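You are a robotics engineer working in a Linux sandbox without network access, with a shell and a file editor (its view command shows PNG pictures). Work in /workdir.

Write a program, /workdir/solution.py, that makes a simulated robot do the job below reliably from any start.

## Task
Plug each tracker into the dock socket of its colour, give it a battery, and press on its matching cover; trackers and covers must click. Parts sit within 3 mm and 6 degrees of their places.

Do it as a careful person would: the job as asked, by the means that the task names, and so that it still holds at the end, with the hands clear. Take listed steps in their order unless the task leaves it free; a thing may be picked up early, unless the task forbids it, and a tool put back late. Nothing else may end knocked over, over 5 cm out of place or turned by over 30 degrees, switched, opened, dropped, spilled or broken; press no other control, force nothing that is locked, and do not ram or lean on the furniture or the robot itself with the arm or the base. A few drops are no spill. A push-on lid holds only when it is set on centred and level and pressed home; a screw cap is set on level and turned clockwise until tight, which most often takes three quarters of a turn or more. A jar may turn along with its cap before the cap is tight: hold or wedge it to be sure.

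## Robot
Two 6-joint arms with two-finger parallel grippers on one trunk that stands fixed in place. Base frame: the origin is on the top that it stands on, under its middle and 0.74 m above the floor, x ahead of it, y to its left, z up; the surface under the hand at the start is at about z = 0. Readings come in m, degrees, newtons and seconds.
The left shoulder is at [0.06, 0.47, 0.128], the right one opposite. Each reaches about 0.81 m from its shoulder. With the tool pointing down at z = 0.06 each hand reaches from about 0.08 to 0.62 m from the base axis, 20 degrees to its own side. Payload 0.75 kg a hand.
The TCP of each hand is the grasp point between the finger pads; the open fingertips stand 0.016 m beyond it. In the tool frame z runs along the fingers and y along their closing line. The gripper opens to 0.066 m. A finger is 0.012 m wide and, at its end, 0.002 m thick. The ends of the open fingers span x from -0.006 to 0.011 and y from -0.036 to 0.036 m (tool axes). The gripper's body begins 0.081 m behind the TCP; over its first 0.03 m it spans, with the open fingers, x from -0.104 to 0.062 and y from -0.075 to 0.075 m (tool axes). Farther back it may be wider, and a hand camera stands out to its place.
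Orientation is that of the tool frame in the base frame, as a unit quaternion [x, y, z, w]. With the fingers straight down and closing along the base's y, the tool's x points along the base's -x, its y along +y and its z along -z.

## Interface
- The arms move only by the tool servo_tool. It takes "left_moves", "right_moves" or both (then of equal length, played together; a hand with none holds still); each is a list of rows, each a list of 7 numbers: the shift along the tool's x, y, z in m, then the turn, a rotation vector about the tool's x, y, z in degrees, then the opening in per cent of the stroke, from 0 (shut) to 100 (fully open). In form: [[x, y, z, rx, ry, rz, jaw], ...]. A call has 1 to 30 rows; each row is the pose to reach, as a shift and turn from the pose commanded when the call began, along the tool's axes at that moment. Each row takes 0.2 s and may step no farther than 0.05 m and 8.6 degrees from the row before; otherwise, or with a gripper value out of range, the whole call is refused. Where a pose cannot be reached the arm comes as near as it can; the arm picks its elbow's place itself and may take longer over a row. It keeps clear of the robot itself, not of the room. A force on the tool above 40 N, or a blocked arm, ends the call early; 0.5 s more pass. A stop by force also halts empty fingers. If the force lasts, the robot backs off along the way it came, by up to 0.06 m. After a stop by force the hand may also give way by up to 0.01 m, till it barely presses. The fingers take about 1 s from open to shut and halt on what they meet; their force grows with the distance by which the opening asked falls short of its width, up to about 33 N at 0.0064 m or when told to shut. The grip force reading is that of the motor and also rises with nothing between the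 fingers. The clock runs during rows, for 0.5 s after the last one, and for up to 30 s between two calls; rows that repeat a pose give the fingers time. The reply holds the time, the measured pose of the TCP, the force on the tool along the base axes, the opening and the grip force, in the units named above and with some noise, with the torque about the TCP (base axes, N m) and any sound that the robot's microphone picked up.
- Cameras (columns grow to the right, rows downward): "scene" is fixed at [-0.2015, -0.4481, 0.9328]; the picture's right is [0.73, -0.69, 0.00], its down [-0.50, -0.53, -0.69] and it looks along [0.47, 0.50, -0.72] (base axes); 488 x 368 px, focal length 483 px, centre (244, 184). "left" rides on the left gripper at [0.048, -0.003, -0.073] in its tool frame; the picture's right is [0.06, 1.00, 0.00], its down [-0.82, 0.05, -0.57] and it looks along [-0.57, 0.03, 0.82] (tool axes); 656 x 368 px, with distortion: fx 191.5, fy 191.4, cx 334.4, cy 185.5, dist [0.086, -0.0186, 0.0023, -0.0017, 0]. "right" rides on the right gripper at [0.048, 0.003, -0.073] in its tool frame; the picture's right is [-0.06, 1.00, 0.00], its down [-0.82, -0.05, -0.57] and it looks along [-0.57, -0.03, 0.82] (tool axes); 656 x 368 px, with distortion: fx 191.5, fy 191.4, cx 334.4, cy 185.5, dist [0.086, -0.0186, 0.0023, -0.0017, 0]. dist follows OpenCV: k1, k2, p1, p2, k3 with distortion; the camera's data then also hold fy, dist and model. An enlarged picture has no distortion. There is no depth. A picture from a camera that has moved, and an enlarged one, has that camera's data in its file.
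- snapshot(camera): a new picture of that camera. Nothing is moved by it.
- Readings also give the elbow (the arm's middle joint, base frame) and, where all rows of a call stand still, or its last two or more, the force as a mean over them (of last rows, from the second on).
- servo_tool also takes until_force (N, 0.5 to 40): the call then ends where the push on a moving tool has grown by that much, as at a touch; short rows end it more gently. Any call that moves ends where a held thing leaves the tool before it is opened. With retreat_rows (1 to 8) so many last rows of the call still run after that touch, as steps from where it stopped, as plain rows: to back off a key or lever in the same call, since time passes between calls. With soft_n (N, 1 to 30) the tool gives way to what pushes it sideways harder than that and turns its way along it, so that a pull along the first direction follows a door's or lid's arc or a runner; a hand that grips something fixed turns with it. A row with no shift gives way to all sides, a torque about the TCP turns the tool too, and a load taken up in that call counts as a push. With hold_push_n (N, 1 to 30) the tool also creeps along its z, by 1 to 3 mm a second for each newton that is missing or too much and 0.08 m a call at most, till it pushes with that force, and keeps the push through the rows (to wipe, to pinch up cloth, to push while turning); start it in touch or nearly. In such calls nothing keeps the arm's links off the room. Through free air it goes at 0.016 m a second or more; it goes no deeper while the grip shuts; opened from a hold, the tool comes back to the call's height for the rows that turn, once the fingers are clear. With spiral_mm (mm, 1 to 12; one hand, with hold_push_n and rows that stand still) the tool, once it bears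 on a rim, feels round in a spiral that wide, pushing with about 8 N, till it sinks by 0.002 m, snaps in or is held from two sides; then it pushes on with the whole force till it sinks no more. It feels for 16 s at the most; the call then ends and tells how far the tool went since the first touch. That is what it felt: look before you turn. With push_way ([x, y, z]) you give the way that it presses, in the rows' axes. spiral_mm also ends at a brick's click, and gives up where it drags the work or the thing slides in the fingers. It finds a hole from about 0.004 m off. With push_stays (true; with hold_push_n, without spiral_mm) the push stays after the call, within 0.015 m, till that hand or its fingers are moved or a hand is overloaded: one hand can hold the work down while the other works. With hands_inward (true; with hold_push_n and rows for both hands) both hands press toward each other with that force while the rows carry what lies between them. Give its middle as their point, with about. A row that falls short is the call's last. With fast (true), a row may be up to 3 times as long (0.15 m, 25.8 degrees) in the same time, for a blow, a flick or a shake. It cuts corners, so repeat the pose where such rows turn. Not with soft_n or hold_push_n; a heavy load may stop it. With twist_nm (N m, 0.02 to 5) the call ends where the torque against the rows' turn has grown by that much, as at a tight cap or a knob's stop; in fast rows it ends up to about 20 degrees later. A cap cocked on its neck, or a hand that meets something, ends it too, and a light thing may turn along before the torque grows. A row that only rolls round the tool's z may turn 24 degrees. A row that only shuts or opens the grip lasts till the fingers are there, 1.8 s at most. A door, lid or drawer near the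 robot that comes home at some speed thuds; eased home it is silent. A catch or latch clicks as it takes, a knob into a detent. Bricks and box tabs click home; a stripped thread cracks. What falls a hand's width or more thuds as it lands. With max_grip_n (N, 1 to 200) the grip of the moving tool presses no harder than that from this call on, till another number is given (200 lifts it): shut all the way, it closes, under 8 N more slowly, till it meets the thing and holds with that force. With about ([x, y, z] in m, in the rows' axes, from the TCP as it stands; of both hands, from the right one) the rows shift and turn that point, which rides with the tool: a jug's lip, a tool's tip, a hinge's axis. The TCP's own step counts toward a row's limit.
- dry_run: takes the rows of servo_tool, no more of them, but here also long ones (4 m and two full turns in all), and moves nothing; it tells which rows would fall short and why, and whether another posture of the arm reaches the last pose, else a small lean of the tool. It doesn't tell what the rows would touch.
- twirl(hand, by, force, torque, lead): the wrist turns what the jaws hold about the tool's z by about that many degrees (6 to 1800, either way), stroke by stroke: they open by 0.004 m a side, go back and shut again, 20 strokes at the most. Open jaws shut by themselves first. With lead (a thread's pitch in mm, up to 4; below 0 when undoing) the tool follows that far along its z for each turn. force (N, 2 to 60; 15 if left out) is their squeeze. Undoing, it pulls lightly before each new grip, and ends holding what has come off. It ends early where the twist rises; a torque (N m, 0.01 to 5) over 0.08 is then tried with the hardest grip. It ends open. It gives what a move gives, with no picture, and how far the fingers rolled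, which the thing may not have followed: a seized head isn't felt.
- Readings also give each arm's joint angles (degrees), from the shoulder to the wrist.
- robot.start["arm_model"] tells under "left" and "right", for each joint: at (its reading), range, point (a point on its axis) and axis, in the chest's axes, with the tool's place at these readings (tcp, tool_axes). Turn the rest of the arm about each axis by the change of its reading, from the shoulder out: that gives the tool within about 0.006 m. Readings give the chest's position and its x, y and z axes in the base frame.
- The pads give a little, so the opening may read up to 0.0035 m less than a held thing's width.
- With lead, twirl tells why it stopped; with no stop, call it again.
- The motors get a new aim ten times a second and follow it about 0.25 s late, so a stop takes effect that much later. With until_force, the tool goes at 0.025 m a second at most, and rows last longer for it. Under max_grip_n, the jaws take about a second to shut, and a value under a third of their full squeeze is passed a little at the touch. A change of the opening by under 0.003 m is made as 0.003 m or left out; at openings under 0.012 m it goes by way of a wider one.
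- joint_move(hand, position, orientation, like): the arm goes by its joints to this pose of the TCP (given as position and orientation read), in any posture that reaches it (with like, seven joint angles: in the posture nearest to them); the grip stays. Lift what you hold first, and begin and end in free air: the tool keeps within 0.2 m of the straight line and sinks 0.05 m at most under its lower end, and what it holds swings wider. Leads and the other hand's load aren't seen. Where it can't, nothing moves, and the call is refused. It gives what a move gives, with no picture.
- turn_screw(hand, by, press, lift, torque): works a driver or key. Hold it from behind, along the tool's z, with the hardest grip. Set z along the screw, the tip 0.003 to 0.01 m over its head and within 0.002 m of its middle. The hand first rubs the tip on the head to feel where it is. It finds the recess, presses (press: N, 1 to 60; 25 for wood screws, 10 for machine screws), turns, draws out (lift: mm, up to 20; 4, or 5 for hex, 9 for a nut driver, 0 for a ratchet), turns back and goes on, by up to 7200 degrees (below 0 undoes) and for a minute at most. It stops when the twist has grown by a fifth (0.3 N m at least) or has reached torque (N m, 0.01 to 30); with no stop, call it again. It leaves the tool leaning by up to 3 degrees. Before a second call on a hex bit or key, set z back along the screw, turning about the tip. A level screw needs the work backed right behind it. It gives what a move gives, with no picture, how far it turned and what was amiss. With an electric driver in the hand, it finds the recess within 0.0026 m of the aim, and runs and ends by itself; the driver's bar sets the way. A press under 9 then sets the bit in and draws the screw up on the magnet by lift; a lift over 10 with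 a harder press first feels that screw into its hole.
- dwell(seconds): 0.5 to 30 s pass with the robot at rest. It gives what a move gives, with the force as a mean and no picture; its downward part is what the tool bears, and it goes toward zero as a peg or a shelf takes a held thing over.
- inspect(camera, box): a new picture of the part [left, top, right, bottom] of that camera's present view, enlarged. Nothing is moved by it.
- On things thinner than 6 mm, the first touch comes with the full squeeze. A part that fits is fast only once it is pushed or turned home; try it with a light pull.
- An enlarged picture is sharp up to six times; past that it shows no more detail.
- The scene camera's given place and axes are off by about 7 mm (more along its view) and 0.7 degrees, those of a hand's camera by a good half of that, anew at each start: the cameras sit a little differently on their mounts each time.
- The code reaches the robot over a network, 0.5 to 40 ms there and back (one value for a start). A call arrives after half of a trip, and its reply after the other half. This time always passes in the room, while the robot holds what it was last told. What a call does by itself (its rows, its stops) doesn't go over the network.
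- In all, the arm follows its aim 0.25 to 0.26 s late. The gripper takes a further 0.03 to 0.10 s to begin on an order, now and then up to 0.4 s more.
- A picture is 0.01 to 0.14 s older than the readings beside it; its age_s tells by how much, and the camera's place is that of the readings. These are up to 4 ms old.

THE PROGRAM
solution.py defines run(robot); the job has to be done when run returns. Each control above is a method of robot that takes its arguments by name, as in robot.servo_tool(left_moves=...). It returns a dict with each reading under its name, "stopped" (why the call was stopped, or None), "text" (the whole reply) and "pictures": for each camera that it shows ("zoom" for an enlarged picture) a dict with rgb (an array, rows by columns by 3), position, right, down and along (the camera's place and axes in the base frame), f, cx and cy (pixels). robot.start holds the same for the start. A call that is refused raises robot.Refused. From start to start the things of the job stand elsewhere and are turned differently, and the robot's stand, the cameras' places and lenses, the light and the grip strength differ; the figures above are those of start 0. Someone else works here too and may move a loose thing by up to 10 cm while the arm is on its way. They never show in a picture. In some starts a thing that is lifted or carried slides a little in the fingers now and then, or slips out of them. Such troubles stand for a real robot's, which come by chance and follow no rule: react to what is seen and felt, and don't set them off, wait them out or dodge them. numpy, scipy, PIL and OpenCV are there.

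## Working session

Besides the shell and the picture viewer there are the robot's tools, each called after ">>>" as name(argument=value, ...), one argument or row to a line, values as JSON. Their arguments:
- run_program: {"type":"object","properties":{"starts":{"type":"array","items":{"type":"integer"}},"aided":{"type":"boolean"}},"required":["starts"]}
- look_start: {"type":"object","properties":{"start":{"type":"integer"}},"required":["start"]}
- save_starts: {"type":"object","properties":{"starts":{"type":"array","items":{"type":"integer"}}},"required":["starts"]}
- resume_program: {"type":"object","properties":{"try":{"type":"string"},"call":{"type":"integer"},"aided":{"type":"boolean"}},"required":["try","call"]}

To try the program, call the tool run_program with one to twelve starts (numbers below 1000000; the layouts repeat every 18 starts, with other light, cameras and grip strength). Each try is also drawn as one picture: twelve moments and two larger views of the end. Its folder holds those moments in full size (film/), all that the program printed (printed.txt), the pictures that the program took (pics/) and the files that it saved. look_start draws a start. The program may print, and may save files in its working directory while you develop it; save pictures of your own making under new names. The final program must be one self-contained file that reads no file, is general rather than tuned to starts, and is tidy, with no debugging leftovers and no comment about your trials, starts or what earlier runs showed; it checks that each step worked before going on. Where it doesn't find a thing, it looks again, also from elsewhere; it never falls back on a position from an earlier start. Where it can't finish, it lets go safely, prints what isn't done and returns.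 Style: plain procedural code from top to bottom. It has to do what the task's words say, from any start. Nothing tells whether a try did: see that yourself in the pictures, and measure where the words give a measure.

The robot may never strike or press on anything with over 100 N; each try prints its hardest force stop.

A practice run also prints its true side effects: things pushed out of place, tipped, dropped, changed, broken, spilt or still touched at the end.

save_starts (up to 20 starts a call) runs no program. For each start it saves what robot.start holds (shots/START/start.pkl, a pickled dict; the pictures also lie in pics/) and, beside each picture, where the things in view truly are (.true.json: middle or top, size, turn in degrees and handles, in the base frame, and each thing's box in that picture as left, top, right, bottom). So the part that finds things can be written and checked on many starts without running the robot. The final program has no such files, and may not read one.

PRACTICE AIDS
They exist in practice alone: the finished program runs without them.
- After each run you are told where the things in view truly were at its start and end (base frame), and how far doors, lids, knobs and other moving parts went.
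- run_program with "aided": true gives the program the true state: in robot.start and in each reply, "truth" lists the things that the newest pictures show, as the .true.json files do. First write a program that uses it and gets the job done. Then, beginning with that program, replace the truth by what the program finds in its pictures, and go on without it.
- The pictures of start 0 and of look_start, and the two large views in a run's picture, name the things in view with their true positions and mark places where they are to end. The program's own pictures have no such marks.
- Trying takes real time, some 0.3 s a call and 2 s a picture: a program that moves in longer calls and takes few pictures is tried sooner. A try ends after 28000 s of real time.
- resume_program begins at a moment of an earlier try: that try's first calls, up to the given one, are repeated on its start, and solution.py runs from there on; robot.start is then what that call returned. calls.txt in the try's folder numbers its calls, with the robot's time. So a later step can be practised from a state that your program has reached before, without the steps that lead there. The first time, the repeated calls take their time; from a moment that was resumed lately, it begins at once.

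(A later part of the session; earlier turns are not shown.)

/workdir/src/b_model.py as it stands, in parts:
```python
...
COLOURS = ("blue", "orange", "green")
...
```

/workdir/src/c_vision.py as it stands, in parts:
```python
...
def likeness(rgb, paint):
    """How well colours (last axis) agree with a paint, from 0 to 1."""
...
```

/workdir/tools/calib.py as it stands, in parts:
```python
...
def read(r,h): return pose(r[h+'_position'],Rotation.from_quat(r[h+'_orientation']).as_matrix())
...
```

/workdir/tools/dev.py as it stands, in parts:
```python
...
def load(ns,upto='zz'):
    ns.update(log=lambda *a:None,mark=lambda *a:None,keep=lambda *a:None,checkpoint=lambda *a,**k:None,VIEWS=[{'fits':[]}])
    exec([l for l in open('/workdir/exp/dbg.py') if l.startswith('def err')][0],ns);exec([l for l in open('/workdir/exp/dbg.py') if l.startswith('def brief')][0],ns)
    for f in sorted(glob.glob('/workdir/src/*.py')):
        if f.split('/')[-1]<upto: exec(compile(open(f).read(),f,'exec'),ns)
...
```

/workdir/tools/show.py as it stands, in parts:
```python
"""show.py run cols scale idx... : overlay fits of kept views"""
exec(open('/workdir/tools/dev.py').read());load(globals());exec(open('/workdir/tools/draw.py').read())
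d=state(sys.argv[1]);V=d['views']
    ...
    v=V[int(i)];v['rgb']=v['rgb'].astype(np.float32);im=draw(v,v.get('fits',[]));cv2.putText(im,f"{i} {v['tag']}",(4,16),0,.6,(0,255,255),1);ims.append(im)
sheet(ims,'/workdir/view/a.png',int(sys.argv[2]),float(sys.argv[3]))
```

>>> run_program(
  starts=[1004,1005,1006,1007,1008,1009,1010,1011,1012,1013,1014,1015],
)

```text
start 1004: the program ran to its end; ended at 955 s after 978 calls; force stops 0; side effects: none; picture: runs/030_start1004/film.png
truly, at the start (base frame, m): backup battery middle [0.421, -0.066, 0.016], turned -37.0 degrees; backup battery middle [0.441, -0.162, 0.016], turned 97.0 degrees; backup battery middle [0.406, -0.279, 0.016], turned 144.0 degrees; blue tracker middle [0.185, -0.009, 0.014], turned 119.0 degrees; blue tracker cover middle [0.385, 0.016, 0.013], turned 27.0 degrees; orange tracker middle [0.434, 0.252, 0.014], turned -148.0 degrees; orange tracker cover middle [0.15, 0.173, 0.013], turned 68.0 degrees; green tracker middle [0.427, 0.107, 0.014], turned -76.0 degrees; green tracker cover middle [0.239, 0.358, 0.013], turned -36.0 degrees; tracker holder middle [0.303, 0.15, 0.011], turned -95.0 degrees; leaflet middle [0.574, -0.05, 0.133], turned -90.0 degrees; battery holder middle [0.285, -0.35, 0.01], turned -90.0 degrees
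truly, at the end (base frame, m): backup battery middle [0.285, -0.135, 0.062], turned 90.0 degrees; backup battery middle [0.285, -0.05, 0.062], turned 90.0 degrees; blue tracker middle [0.285, 0.035, 0.043], turned -90.0 degrees; blue tracker cover middle [0.285, 0.035, 0.071], turned -90.0 degrees; orange tracker middle [0.285, -0.05, 0.043], turned -90.0 degrees; orange tracker cover middle [0.285, -0.05, 0.071], turned 90.0 degrees; green tracker middle [0.285, -0.135, 0.043], turned -90.0 degrees; green tracker cover middle [0.285, -0.135, 0.071], turned 90.0 degrees; battery holder middle [0.285, -0.35, 0.01], turned -90.0 degrees; tracker holder middle [0.302, 0.15, 0.011], turned -95.0 degrees
truly, parts that move: ticket machine cover turns from 0 (shut) to 105 (open) degrees: -0 at the start, -0 to -0 on the way, -0 at the end
All three trackers are plugged in, with battery and cover.

start 1005: the program ran to its end; ended at 1030 s after 1055 calls; force stops 0; side effects: none; picture: runs/030_start1005/film.png
truly, at the start (base frame, m): backup battery middle [0.468, -0.245, 0.016], turned -149.0 degrees; backup battery middle [0.428, -0.038, 0.016], turned -112.0 degrees; backup battery middle [0.281, -0.389, 0.016], turned -162.0 degrees; blue tracker middle [0.294, 0.369, 0.014], turned 158.0 degrees; blue tracker cover middle [0.511, 0.345, 0.013], turned 25.0 degrees; orange tracker middle [0.421, 0.04, 0.014], turned 165.0 degrees; orange tracker cover middle [0.375, 0.399, 0.013], turned 113.0 degrees; green tracker middle [0.192, 0.39, 0.014], turned -121.0 degrees; green tracker cover middle [0.148, 0.26, 0.013], turned 74.0 degrees; tracker holder middle [0.335, 0.235, 0.011], turned -90.0 degrees; leaflet middle [0.611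, -0.083, 0.133], turned -90.0 degrees; battery holder middle [0.335, -0.3, 0.01], turned -90.0 degrees
truly, at the end (base frame, m): backup battery middle [0.335, -0.085, 0.062], turned 90.0 degrees; backup battery middle [0.335, 0.085, 0.062], turned 90.0 degrees; blue tracker middle [0.335, 0.085, 0.043], turned -90.0 degrees; blue tracker cover middle [0.335, 0.085, 0.071], turned -90.0 degrees; orange tracker middle [0.335, 0.0, 0.043], turned -90.0 degrees; orange tracker cover middle [0.335, 0.0, 0.071], turned -90.0 degrees; green tracker middle [0.335, -0.085, 0.043], turned -90.0 degrees; green tracker cover middle [0.335, -0.085, 0.071], turned -90.0 degrees; battery holder middle [0.335, -0.3, 0.01], turned -90.0 degrees; tracker holder middle [0.335, 0.235, 0.011], turned -90.0 degrees
All three trackers are plugged in, with battery and cover.

start 1006: the program ran to its end; ended at 905 s after 933 calls; force stops 1, the hardest at 40 N; side effects: none; picture: runs/030_start1006/film.png
truly, at the start (base frame, m): backup battery middle [0.146, -0.111, 0.016], turned -144.0 degrees; backup battery middle [0.335, -0.214, 0.016], turned 139.0 degrees; backup battery middle [0.421, -0.434, 0.016], turned 145.0 degrees; blue tracker middle [0.215, 0.349, 0.014], turned -6.0 degrees; blue tracker cover middle [0.47, 0.382, 0.013], turned -20.0 degrees; orange tracker middle [0.375, -0.087, 0.014], turned -155.0 degrees; orange tracker cover middle [0.305, 0.438, 0.013], turned 61.0 degrees; green tracker middle [0.357, 0.136, 0.014], turned 172.0 degrees; green tracker cover middle [0.188, 0.072, 0.013], turned 66.0 degrees; tracker holder middle [0.321, 0.203, 0.011], turned -91.0 degrees; leaflet middle [0.574, -0.05, 0.133], turned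 -90.0 degrees; battery holder middle [0.285, -0.35, 0.01], turned -90.0 degrees
truly, at the end (base frame, m): blue tracker middle [0.285, 0.035, 0.043], turned -90.0 degrees; blue tracker cover middle [0.285, 0.035, 0.071], turned 90.0 degrees; orange tracker middle [0.285, -0.05, 0.043], turned -90.0 degrees; orange tracker cover middle [0.285, -0.05, 0.071], turned -90.0 degrees; green tracker middle [0.285, -0.135, 0.043], turned -90.0 degrees; green tracker cover middle [0.285, -0.135, 0.071], turned -90.0 degrees; battery holder middle [0.285, -0.35, 0.01], turned -90.0 degrees; tracker holder middle [0.321, 0.204, 0.011], turned -91.0 degrees
truly, parts that move: ticket machine cover turns from 0 (shut) to 105 (open) degrees: -0 at the start, -0 to -0 on the way, -0 at the end; desk phone message key slides from 0 (shut) to 2 (open) mm: -0 at the start, -0 to -0 on the way, -0 at the end
All three trackers are plugged in, with battery and cover.

start 1007: the program ran to its end; ended at 1276 s after 1350 calls; force stops 0; side effects: none; picture: runs/030_start1007/film.png
truly, at the start (base frame, m): backup battery middle [0.348, -0.247, 0.016], turned 81.0 degrees; backup battery middle [0.186, -0.277, 0.016], turned 137.0 degrees; backup battery middle [0.212, -0.23, 0.016], turned -171.0 degrees; blue tracker middle [0.115, 0.113, 0.014], turned 123.0 degrees; blue tracker cover middle [0.436, 0.335, 0.013], turned 35.0 degrees; orange tracker middle [0.162, 0.26, 0.014], turned -105.0 degrees; orange tracker cover middle [0.363, 0.086, 0.013], turned -81.0 degrees; green tracker middle [0.173, -0.089, 0.014], turned -121.0 degrees; green tracker cover middle [0.082, 0.3, 0.013], turned 123.0 degrees; tracker holder middle [0.23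, 0.176, 0.011], turned -92.0 degrees; leaflet middle [0.526, 0.017, 0.133], turned -81.0 degrees; battery holder middle [0.285, -0.35, 0.01], turned -90.0 degrees
truly, at the end (base frame, m): backup battery middle [0.285, -0.135, 0.062], turned 91.0 degrees; blue tracker middle [0.285, 0.035, 0.043], turned -90.0 degrees; blue tracker cover middle [0.285, 0.035, 0.071], turned -90.0 degrees; orange tracker middle [0.285, -0.05, 0.043], turned -90.0 degrees; orange tracker cover middle [0.285, -0.05, 0.071], turned -90.0 degrees; green tracker middle [0.285, -0.135, 0.043], turned -90.0 degrees; green tracker cover middle [0.285, -0.135, 0.071], turned -91.0 degrees; battery holder middle [0.285, -0.35, 0.01], turned -90.0 degrees; tracker holder middle [0.23, 0.176, 0.011], turned -92.0 degrees
truly, parts that move: desk phone message key slides from 0 (shut) to 2 (open) mm: -0 at the start, -0 to -0 on the way, -0 at the end
All three trackers are plugged in, with battery and cover.

start 1008: the program ran to its end; ended at 1009 s after 970 calls; force stops 0; side effects: none; picture: runs/030_start1008/film.png
truly, at the start (base frame, m): backup battery middle [0.123, -0.024, 0.016], turned 138.0 degrees; backup battery middle [0.249, 0.08, 0.016], turned -56.0 degrees; backup battery middle [0.483, -0.245, 0.016], turned -105.0 degrees; blue tracker middle [0.205, 0.171, 0.014], turned -24.0 degrees; blue tracker cover middle [0.332, 0.531, 0.013], turned 31.0 degrees; orange tracker middle [0.425, 0.485, 0.014], turned 156.0 degrees; orange tracker cover middle [0.556, 0.308, 0.013], turned 81.0 degrees; green tracker middle [0.186, 0.358, 0.014], turned -170.0 degrees; green tracker cover middle [0.283, 0.465, 0.013], turned 12.0 degrees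; battery holder middle [0.335, -0.25, 0.01], turned -90.0 degrees; tracker holder middle [0.335, 0.285, 0.011], turned -90.0 degrees
truly, at the end (base frame, m): blue tracker middle [0.335, 0.135, 0.043], turned -90.0 degrees; blue tracker cover middle [0.335, 0.135, 0.071], turned -90.0 degrees; orange tracker middle [0.335, 0.05, 0.043], turned -90.0 degrees; orange tracker cover middle [0.335, 0.05, 0.071], turned -90.0 degrees; green tracker middle [0.335, -0.035, 0.043], turned -89.0 degrees; green tracker cover middle [0.335, -0.035, 0.071], turned 90.0 degrees; tracker holder middle [0.335, 0.285, 0.011], turned -90.0 degrees; battery holder middle [0.335, -0.25, 0.01], turned -90.0 degrees
truly, parts that move: monitor arm turns from -25 (shut) to 20 (open) degrees: -0 at the start, -0 to -0 on the way, -0 at the end
All three trackers are plugged in, with battery and cover.

start 1009: the program ran to its end; ended at 1203 s after 1240 calls; force stops 1, the hardest at 40 N; side effects: none; picture: runs/030_start1009/film.png
truly, at the start (base frame, m): backup battery middle [0.18, -0.295, 0.016], turned -22.0 degrees; backup battery middle [0.119, -0.079, 0.016], turned 164.0 degrees; backup battery middle [0.242, -0.426, 0.016], turned 80.0 degrees; blue tracker middle [0.479, 0.148, 0.014], turned -99.0 degrees; blue tracker cover middle [0.476, 0.216, 0.013], turned -28.0 degrees; orange tracker middle [0.194, 0.111, 0.014], turned -122.0 degrees; orange tracker cover middle [0.392, 0.284, 0.013], turned -113.0 degrees; green tracker middle [0.185, -0.116, 0.014], turned -33.0 degrees; tracker holder middle [0.325, 0.177, 0.011], turned -89.0 degrees; leaflet middle [0.596, -0.131, 0.133], turned -86.0 degrees; battery holder middle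 [0.335, -0.35, 0.01], turned -90.0 degrees
truly, at the end (base frame, m): blue tracker middle [0.335, 0.035, 0.043], turned -90.0 degrees; blue tracker cover middle [0.335, 0.035, 0.071], turned 90.0 degrees; orange tracker middle [0.335, -0.05, 0.043], turned -90.0 degrees; orange tracker cover middle [0.335, -0.05, 0.071], turned 90.0 degrees; green tracker middle [0.335, -0.135, 0.043], turned -90.0 degrees; green tracker cover middle [0.335, -0.135, 0.071], turned 90.0 degrees; battery holder middle [0.335, -0.35, 0.01], turned -90.0 degrees; tracker holder middle [0.325, 0.177, 0.011], turned -89.0 degrees; ticket machine middle [-0.027, 0.83, 0.195], turned -90.0 degrees
truly, parts that move: ticket machine cover turns from 0 (shut) to 105 (open) degrees: -0 at the start, -0 to -0 on the way, -0 at the end
All three trackers are plugged in, with battery and cover.

start 1010: the program ran to its end; ended at 967 s after 1030 calls; force stops 2, the hardest at 48 N; side effects: none; picture: runs/030_start1010/film.png
truly, at the start (base frame, m): backup battery middle [0.33, -0.227, 0.016], turned 173.0 degrees; backup battery middle [0.202, 0.008, 0.016], turned -134.0 degrees; backup battery middle [0.27, -0.009, 0.016], turned 53.0 degrees; blue tracker middle [0.519, 0.319, 0.014], turned -122.0 degrees; blue tracker cover middle [0.197, 0.326, 0.013], turned -86.0 degrees; orange tracker middle [0.261, 0.146, 0.014], turned 55.0 degrees; orange tracker cover middle [0.396, 0.448, 0.013], turned -49.0 degrees; green tracker middle [0.175, 0.127, 0.014], turned 63.0 degrees; green tracker cover middle [0.222, 0.43, 0.013], turned 43.0 degrees; battery holder middle [0.335, -0.3, 0.01], turned -90.0 degrees; tracker holder middle [0.391,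 0.245, 0.011], turned -87.0 degrees; leaflet middle [0.586, -0.102, 0.133], turned -100.0 degrees
truly, at the end (base frame, m): backup battery middle [0.335, 0.085, 0.062], turned 90.0 degrees; backup battery middle [0.335, 0.0, 0.062], turned 90.0 degrees; blue tracker middle [0.335, 0.085, 0.043], turned -90.0 degrees; blue tracker cover middle [0.335, 0.085, 0.071], turned 90.0 degrees; orange tracker middle [0.335, 0.0, 0.043], turned -90.0 degrees; orange tracker cover middle [0.335, 0.0, 0.071], turned 90.0 degrees; green tracker middle [0.335, -0.085, 0.043], turned -90.0 degrees; green tracker cover middle [0.335, -0.085, 0.071], turned -90.0 degrees; battery holder middle [0.335, -0.3, 0.01], turned -90.0 degrees; tracker holder middle [0.391, 0.245, 0.011], turned -87.0 degrees
All three trackers are plugged in, with battery and cover.

start 1011: the program ran to its end; ended at 1071 s after 1025 calls; force stops 0; side effects: none; picture: runs/030_start1011/film.png
truly, at the start (base frame, m): backup battery middle [0.418, -0.147, 0.016], turned 156.0 degrees; backup battery middle [0.162, 0.001, 0.016], turned -142.0 degrees; backup battery middle [0.249, -0.203, 0.016], turned 47.0 degrees; blue tracker middle [0.42, 0.16, 0.014], turned -59.0 degrees; blue tracker cover middle [0.437, 0.345, 0.013], turned -159.0 degrees; orange tracker middle [0.398, -0.041, 0.014], turned -107.0 degrees; orange tracker cover middle [0.209, 0.043, 0.013], turned -94.0 degrees; green tracker middle [0.211, 0.146, 0.014], turned -147.0 degrees; green tracker cover middle [0.076, 0.26, 0.013], turned -92.0 degrees; leaflet middle [0.581, 0.01, 0.133], turned -91.0 degrees; tracker holder middle [0.285, 0.235, 0.011], turned -90.0 degrees; battery holder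 middle [0.285, -0.3, 0.01], turned -90.0 degrees
truly, at the end (base frame, m): backup battery middle [0.285, 0.0, 0.062], turned -90.0 degrees; backup battery middle [0.285, -0.085, 0.062], turned -90.0 degrees; blue tracker middle [0.285, 0.085, 0.043], turned -90.0 degrees; blue tracker cover middle [0.285, 0.085, 0.071], turned 90.0 degrees; orange tracker middle [0.285, 0.0, 0.043], turned -90.0 degrees; orange tracker cover middle [0.285, 0.0, 0.071], turned 90.0 degrees; green tracker middle [0.285, -0.085, 0.043], turned -90.0 degrees; green tracker cover middle [0.285, -0.085, 0.071], turned 90.0 degrees; battery holder middle [0.285, -0.3, 0.01], turned -90.0 degrees; tracker holder middle [0.285, 0.235, 0.011], turned -90.0 degrees
All three trackers are plugged in, with battery and cover.

start 1012: the program ran to its end; ended at 861 s after 880 calls; force stops 0; side effects: none; picture: runs/030_start1012/film.png
truly, at the start (base frame, m): backup battery middle [0.426, -0.119, 0.016], turned -91.0 degrees; backup battery middle [0.136, -0.101, 0.016], turned -39.0 degrees; backup battery middle [0.457, 0.062, 0.016], turned -43.0 degrees; blue tracker middle [0.232, -0.036, 0.014], turned -75.0 degrees; blue tracker cover middle [0.413, 0.128, 0.013], turned 174.0 degrees; orange tracker middle [0.277, 0.448, 0.014], turned -60.0 degrees; orange tracker cover middle [0.448, 0.202, 0.013], turned 39.0 degrees; green tracker middle [0.493, 0.306, 0.014], turned -174.0 degrees; green tracker cover middle [0.167, 0.154, 0.013], turned -134.0 degrees; tracker holder middle [0.335, 0.285, 0.011], turned -90.0 degrees; battery holder middle [0.335, -0.25, 0.01], turned -90.0 degrees; leaflet middle [0.604, 0.037, 0.133], turned -86.0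 degrees
truly, at the end (base frame, m): backup battery middle [0.335, 0.135, 0.062], turned -90.0 degrees; blue tracker middle [0.335, 0.135, 0.043], turned -90.0 degrees; blue tracker cover middle [0.335, 0.135, 0.071], turned 90.0 degrees; orange tracker middle [0.335, 0.05, 0.043], turned -90.0 degrees; orange tracker cover middle [0.335, 0.05, 0.071], turned -90.0 degrees; green tracker middle [0.335, -0.035, 0.043], turned -90.0 degrees; green tracker cover middle [0.335, -0.035, 0.071], turned 90.0 degrees; tracker holder middle [0.335, 0.285, 0.011], turned -90.0 degrees; battery holder middle [0.335, -0.25, 0.01], turned -90.0 degrees
All three trackers are plugged in, with battery and cover.

start 1013: the program ran to its end; ended at 910 s after 963 calls; force stops 0; side effects: none; picture: runs/030_start1013/film.png
truly, at the start (base frame, m): backup battery middle [0.137, -0.335, 0.016], turned 111.0 degrees; backup battery middle [0.318, -0.187, 0.016], turned 129.0 degrees; backup battery middle [0.281, -0.143, 0.016], turned 152.0 degrees; blue tracker middle [0.392, 0.402, 0.014], turned 80.0 degrees; blue tracker cover middle [0.281, 0.36, 0.013], turned 24.0 degrees; orange tracker middle [0.433, 0.1, 0.014], turned 32.0 degrees; orange tracker cover middle [0.482, 0.206, 0.013], turned -126.0 degrees; green tracker middle [0.438, -0.033, 0.014], turned -165.0 degrees; green tracker cover middle [0.149, 0.01, 0.013], turned 6.0 degrees; tracker holder middle [0.335, 0.235, 0.011], turned -90.0 degrees; battery holder middle [0.335, -0.3, 0.01], turned -90.0 degrees; leaflet middle [0.63, 0.042, 0.133], turned -89.0 degrees
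truly, at the end (base frame, m): backup battery middle [0.335, 0.0, 0.062], turned -90.0 degrees; backup battery middle [0.335, -0.085, 0.062], turned -89.0 degrees; blue tracker middle [0.335, 0.085, 0.043], turned -90.0 degrees; blue tracker cover middle [0.335, 0.085, 0.071], turned -90.0 degrees; orange tracker middle [0.335, 0.0, 0.043], turned -90.0 degrees; orange tracker cover middle [0.335, 0.0, 0.071], turned -90.0 degrees; green tracker middle [0.335, -0.085, 0.043], turned -90.0 degrees; green tracker cover middle [0.335, -0.085, 0.071], turned -90.0 degrees; battery holder middle [0.335, -0.3, 0.01], turned -90.0 degrees; tracker holder middle [0.335, 0.235, 0.011], turned -90.0 degrees
All three trackers are plugged in, with battery and cover.

start 1014: the program ran to its end; ended at 1351 s after 1321 calls; force stops 0; side effects: none; picture: runs/030_start1014/film.png
truly, at the start (base frame, m): backup battery middle [0.405, -0.237, 0.016], turned -149.0 degrees; backup battery middle [0.327, -0.211, 0.016], turned -178.0 degrees; backup battery middle [0.203, -0.15, 0.016], turned 141.0 degrees; blue tracker middle [0.18, -0.017, 0.014], turned 18.0 degrees; blue tracker cover middle [0.118, 0.129, 0.013], turned -123.0 degrees; orange tracker middle [0.431, 0.324, 0.014], turned -157.0 degrees; orange tracker cover middle [0.079, 0.227, 0.013], turned -113.0 degrees; green tracker middle [0.366, 0.375, 0.014], turned -101.0 degrees; green tracker cover middle [0.408, 0.014, 0.013], turned 149.0 degrees; tracker holder middle [0.285, 0.235, 0.011], turned -90.0 degrees; battery holder middle [0.285, -0.3, 0.01], turned -90.0 degrees; leaflet middle [0.569, 0.023, 0.133], turned -91.0 degrees
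truly, at the end (base frame, m): backup battery middle [0.285, 0.085, 0.062], turned 90.0 degrees; backup battery middle [0.285, 0.0, 0.062], turned -90.0 degrees; blue tracker middle [0.285, 0.085, 0.043], turned -90.0 degrees; blue tracker cover middle [0.285, 0.085, 0.071], turned 90.0 degrees; orange tracker middle [0.285, 0.0, 0.043], turned -90.0 degrees; orange tracker cover middle [0.285, 0.0, 0.071], turned 90.0 degrees; green tracker middle [0.285, -0.085, 0.043], turned -90.0 degrees; green tracker cover middle [0.285, -0.085, 0.071], turned -89.0 degrees; battery holder middle [0.285, -0.3, 0.01], turned -90.0 degrees; tracker holder middle [0.285, 0.235, 0.011], turned -90.0 degrees
truly, parts that move: monitor arm turns from -25 (shut) to 20 (open) degrees: -0 at the start, -0 to -0 on the way, -0 at the end
All three trackers are plugged in, with battery and cover.

start 1015: the program ran to its end; ended at 1169 s after 1181 calls; force stops 2, the hardest at 46 N; side effects: none; picture: runs/030_start1015/film.png
truly, at the start (base frame, m): backup battery middle [0.478, -0.311, 0.016], turned -173.0 degrees; backup battery middle [0.408, -0.293, 0.016], turned -124.0 degrees; backup battery middle [0.339, -0.219, 0.016], turned 85.0 degrees; blue tracker middle [0.423, 0.349, 0.014], turned -76.0 degrees; blue tracker cover middle [0.28, 0.43, 0.013], turned -112.0 degrees; orange tracker middle [0.409, 0.052, 0.014], turned 109.0 degrees; orange tracker cover middle [0.356, 0.306, 0.013], turned -75.0 degrees; green tracker middle [0.204, 0.38, 0.014], turned 65.0 degrees; green tracker cover middle [0.56, 0.256, 0.013], turned -3.0 degrees; tracker holder middle [0.285, 0.185, 0.011], turned -90.0 degrees; leaflet middle [0.553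, -0.037, 0.133], turned -90.0 degrees; battery holder middle [0.285, -0.35, 0.01], turned -90.0 degrees
truly, at the end (base frame, m): blue tracker middle [0.285, 0.035, 0.043], turned -90.0 degrees; blue tracker cover middle [0.285, 0.035, 0.071], turned 90.0 degrees; orange tracker middle [0.285, -0.05, 0.043], turned -90.0 degrees; orange tracker cover middle [0.285, -0.05, 0.071], turned -90.0 degrees; green tracker middle [0.285, -0.135, 0.043], turned -90.0 degrees; green tracker cover middle [0.285, -0.135, 0.071], turned 90.0 degrees; battery holder middle [0.285, -0.35, 0.01], turned -90.0 degrees; tracker holder middle [0.285, 0.185, 0.011], turned -90.0 degrees
truly, parts that move: ticket machine cover turns from 0 (shut) to 105 (open) degrees: -0 at the start, -0 to -0 on the way, -0 at the end; monitor arm turns from -25 (shut) to 20 (open) degrees: -0 at the start, -0 to -0 on the way, -0 at the end
All three trackers are plugged in, with battery and cover.
```

```bash
cd /workdir; md5sum solution.py; d=runs/030_start1007; ls $d; ls $d/pics | wc -l; ls $d/pics | sed -n '1,6p;$p'; cut -d' ' -f4- $d/calls.txt | sort | uniq -c | sort -rn | head; for d in runs/030_*; do echo $d $(ls $d/pics/*.png $d/pics/*.jpg 2>/dev/null | wc -l) $(grep -c inspect $d/calls.txt); done; ls $d/film
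```

```text
c500a00ab41f8a46ce732861423714b3  solution.py
calls.txt
film
film.png
pics
printed.txt
solution.py
496
000_left.json
000_left.png
000_right.json
000_right.png
000_scene.json
000_scene.png
997_zoom.png
    578 servo_tool
    524 dry_run
    245 inspect
      3 joint_move
runs/030_start1004 168 165
runs/030_start1005 167 164
runs/030_start1006 164 161
runs/030_start1007 248 245
runs/030_start1008 158 155
runs/030_start1009 187 184
runs/030_start1010 175 172
runs/030_start1011 180 177
runs/030_start1012 159 156
runs/030_start1013 163 160
runs/030_start1014 190 187
runs/030_start1015 203 200
00_0s.png
01_42s.png
02_93s.png
03_131s.png
04_189s.png
05_260s.png
06_398s.png
07_556s.png
08_689s.png
09_806s.png
10_993s.png
11_1169s.png
```

```bash
cd /workdir && cat > /tmp/chk.py <<'EOF'
exec(open('/workdir/tools/dev.py').read());load(globals())
rows=[]
for d in sorted(glob.glob('/workdir/runs/030_*')):
    last={}
    for f in sorted(glob.glob(d+'/pics/*_zoom.png'),key=lambda f:int(f.split('/')[-1].split('_')[0]))[60:]:
        im=cv2.imread(f);im=cv2.resize(im,None,fx=.5,fy=.5,interpolation=cv2.INTER_AREA);rgb=im[...,::-1].astype(np.float32)
        n,lab,st,mid=cv2.connectedComponentsWithStats((likeness(rgb,'yellow')>0.5).astype(np.uint8))
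        if n<2: continue
        k=1+st[1:,4].argmax()
        if st[k,4]<500: continue
        r=int(np.sqrt(st[k,4])*1.9);crop=cv2.getRectSubPix(im,(2*r,2*r),tuple(map(float,mid[k])));c=crop[...,::-1].astype(np.float32)
        sh={col:float((likeness(c,col)>0.5).mean()) for col in COLOURS};col=max(sh,key=sh.get)
        if sh[col]>0.25: last[col]=(f,crop)
    tiles=[]
    for col in COLOURS:
        t=cv2.resize(last[col][1],(140,140)) if col in last else np.zeros((140,140,3),np.uint8)
        cv2.putText(t,d[-4:]+' '+(last[col][0].split('/')[-1].split('_')[0] if col in last else ''),(2,12),0,.42,(255,255,255),1);tiles.append(t)
    rows.append(np.hstack(tiles))
cv2.imwrite('/workdir/view/a.png',np.vstack([np.hstack(rows[k:k+3]) for k in range(0,12,3)]))
EOF
python3 /tmp/chk.py
cat > /tmp/contact.py <<'EOF'
import glob,cv2,sys,numpy as np
d=glob.glob('/workdir/runs/'+sys.argv[1])[0];T=[]
for f in sorted(glob.glob(d+'/pics/*_zoom.png'),key=lambda f:int(f.split('/')[-1].split('_')[0]))[int(sys.argv[3]):]:
    t=cv2.resize(cv2.imread(f),(100,62),interpolation=cv2.INTER_AREA);cv2.putText(t,f.split('/')[-1].split('_')[0],(1,9),0,.32,(0,255,255),1);T.append(t)
T+=[T[0]*0]*(-len(T)%15)
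cv2.imwrite(sys.argv[2],np.vstack([np.hstack(T[k:k+15]) for k in range(0,len(T),15)]))
EOF
python3 /tmp/contact.py 030_start1007 view/b.png 22
```

```text
(no output)
```

View /workdir/view/a.png

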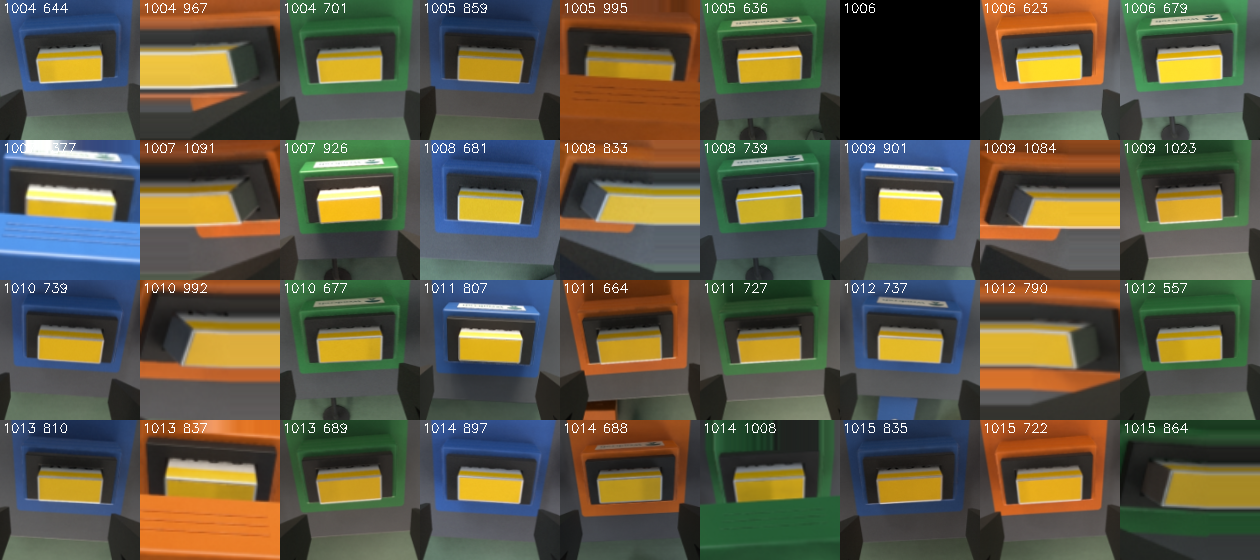

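View /workdir/view/b.png

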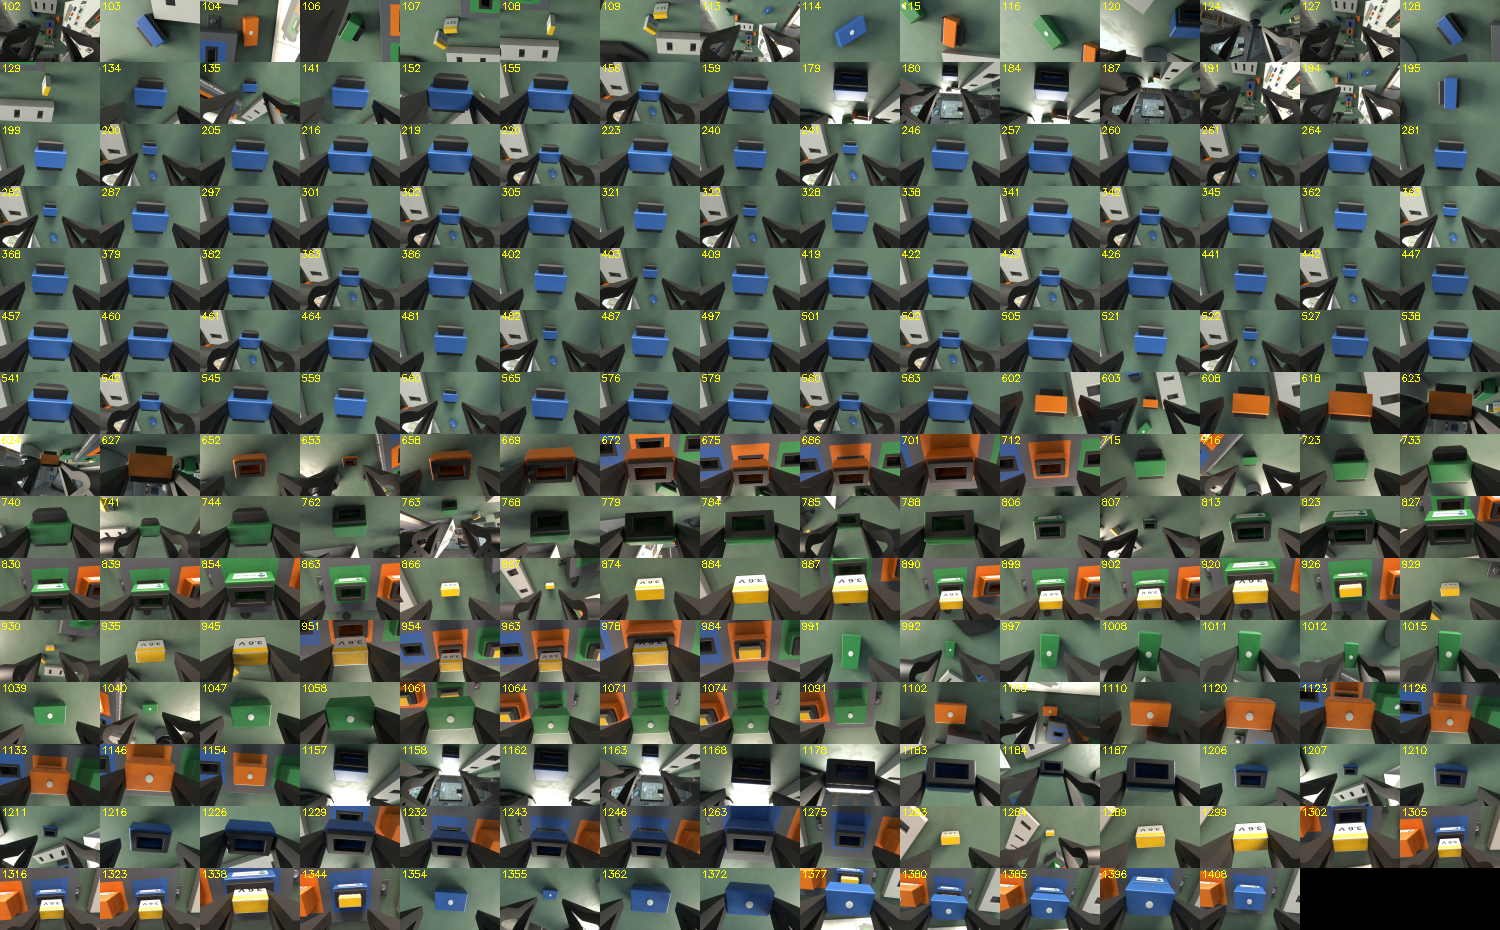

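```bash
cd /workdir; cp /tmp/contact.py /tmp/chk.py tools/; python3 - <<'EOF'
import cv2,glob,numpy as np
P='/workdir/runs/030_start1007/pics/%s_zoom.png'
T=[cv2.resize(cv2.imread(P%n),(400,225),interpolation=cv2.INTER_AREA) for n in (179,184,1168)]
import os
fs=sorted(glob.glob('/workdir/runs/030_start1006/pics/*_zoom.png'),key=lambda f:int(f.split('/')[-1].split('_')[0]))
fs=[f for f in fs if 679<int(f.split('/')[-1].split('_')[0])][:24]
U=[]
for f in fs:
    t=cv2.resize(cv2.imread(f),(150,90),interpolation=cv2.INTER_AREA);cv2.putText(t,f.split('/')[-1].split('_')[0],(1,10),0,.4,(0,255,255),1);U.append(t)
cv2.imwrite('/workdir/view/a.png',np.vstack([np.hstack(T)]+[np.hstack(U[k:k+8]) for k in (0,8,16)]))
EOF
python3 /tmp/contact.py 030_start1015 view/b.png 30
```

```text
(no output)
```

View /workdir/view/a.png

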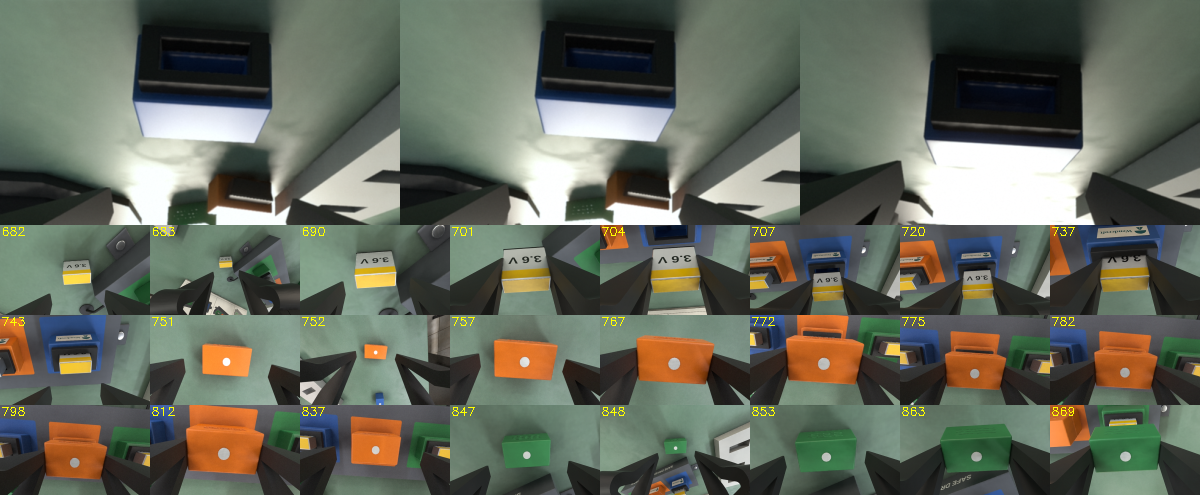

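View /workdir/view/b.png

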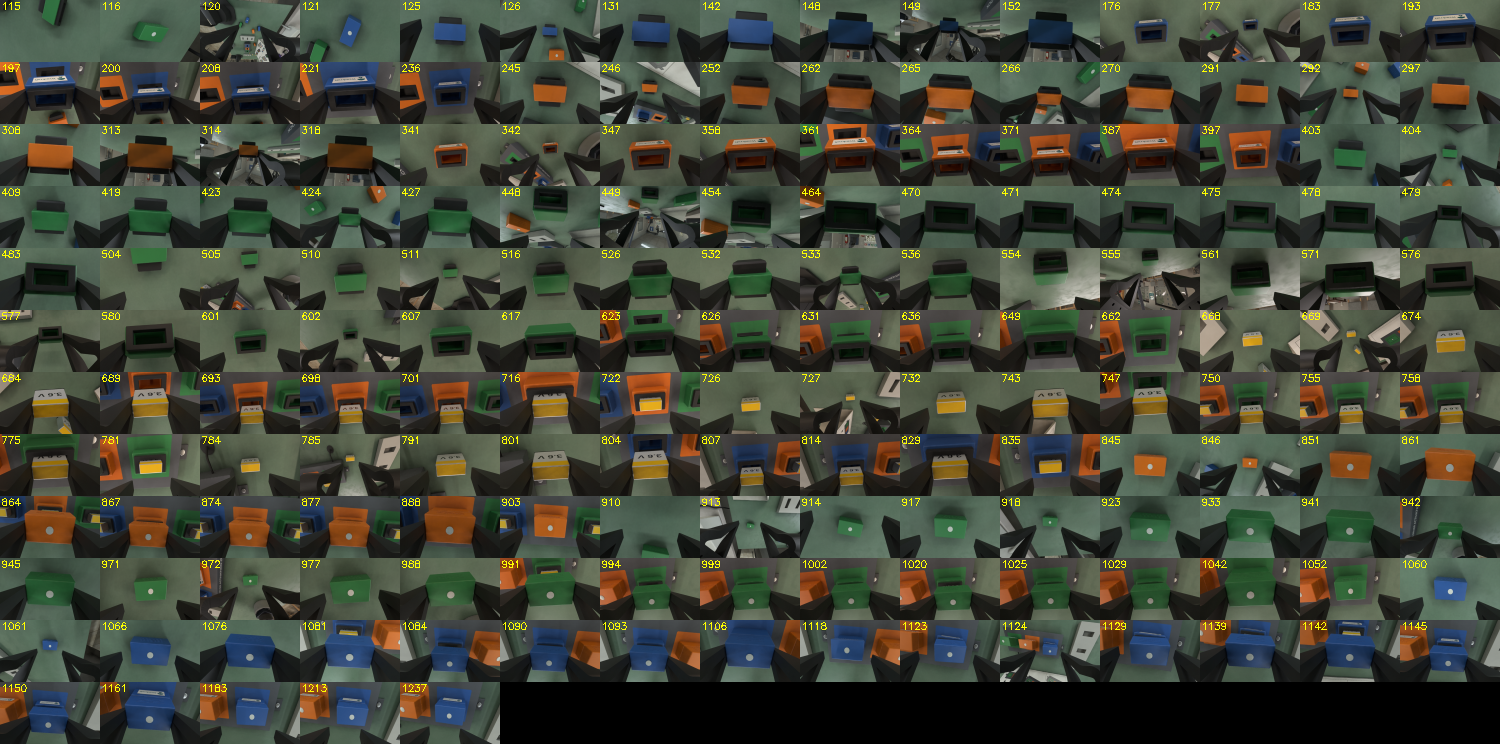

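```bash
cd /workdir && md5sum solution.py backup/final_030.py && wc -l solution.py && ls src tools exp | head -80
```

```text
c500a00ab41f8a46ce732861423714b3  solution.py
c500a00ab41f8a46ce732861423714b3  backup/final_030.py
1671 solution.py
exp:
base.py
dbg.py
drop.py
e1.py
e2.py
e3.py
e4.py
e5.py
e6.py
e7.py
map.py
truth.py

src:
a_geom.py
b_model.py
c_vision.py
d_kin.py
e_arm.py
f_dock.py
g_find.py
h_plan.py
i_survey.py
j_handle.py
k_main.py

tools:
brief.sh
build.py
calib.py
chk.py
contact.py
dev.py
draw.py
ed.py
full.sh
jstat.py
mont.py
show.py
sum.sh
tile.py
```

```bash
cd /workdir && grep -n "failed" src/*.py
```

```text
src/b_model.py:13:WORLD = {"dock": None, "sockets": {}, "parts": [], "fitted": [], "props": [], "failed": [], "clicks": 0, "time": 0.0}
src/h_plan.py:244:    for hand, grasp in WORLD["failed"]:
src/k_main.py:13:    looked_afresh, WORLD["failed"] = False, []
src/k_main.py:38:            WORLD["failed"].append((move["hand"], move["grasp"]))
```

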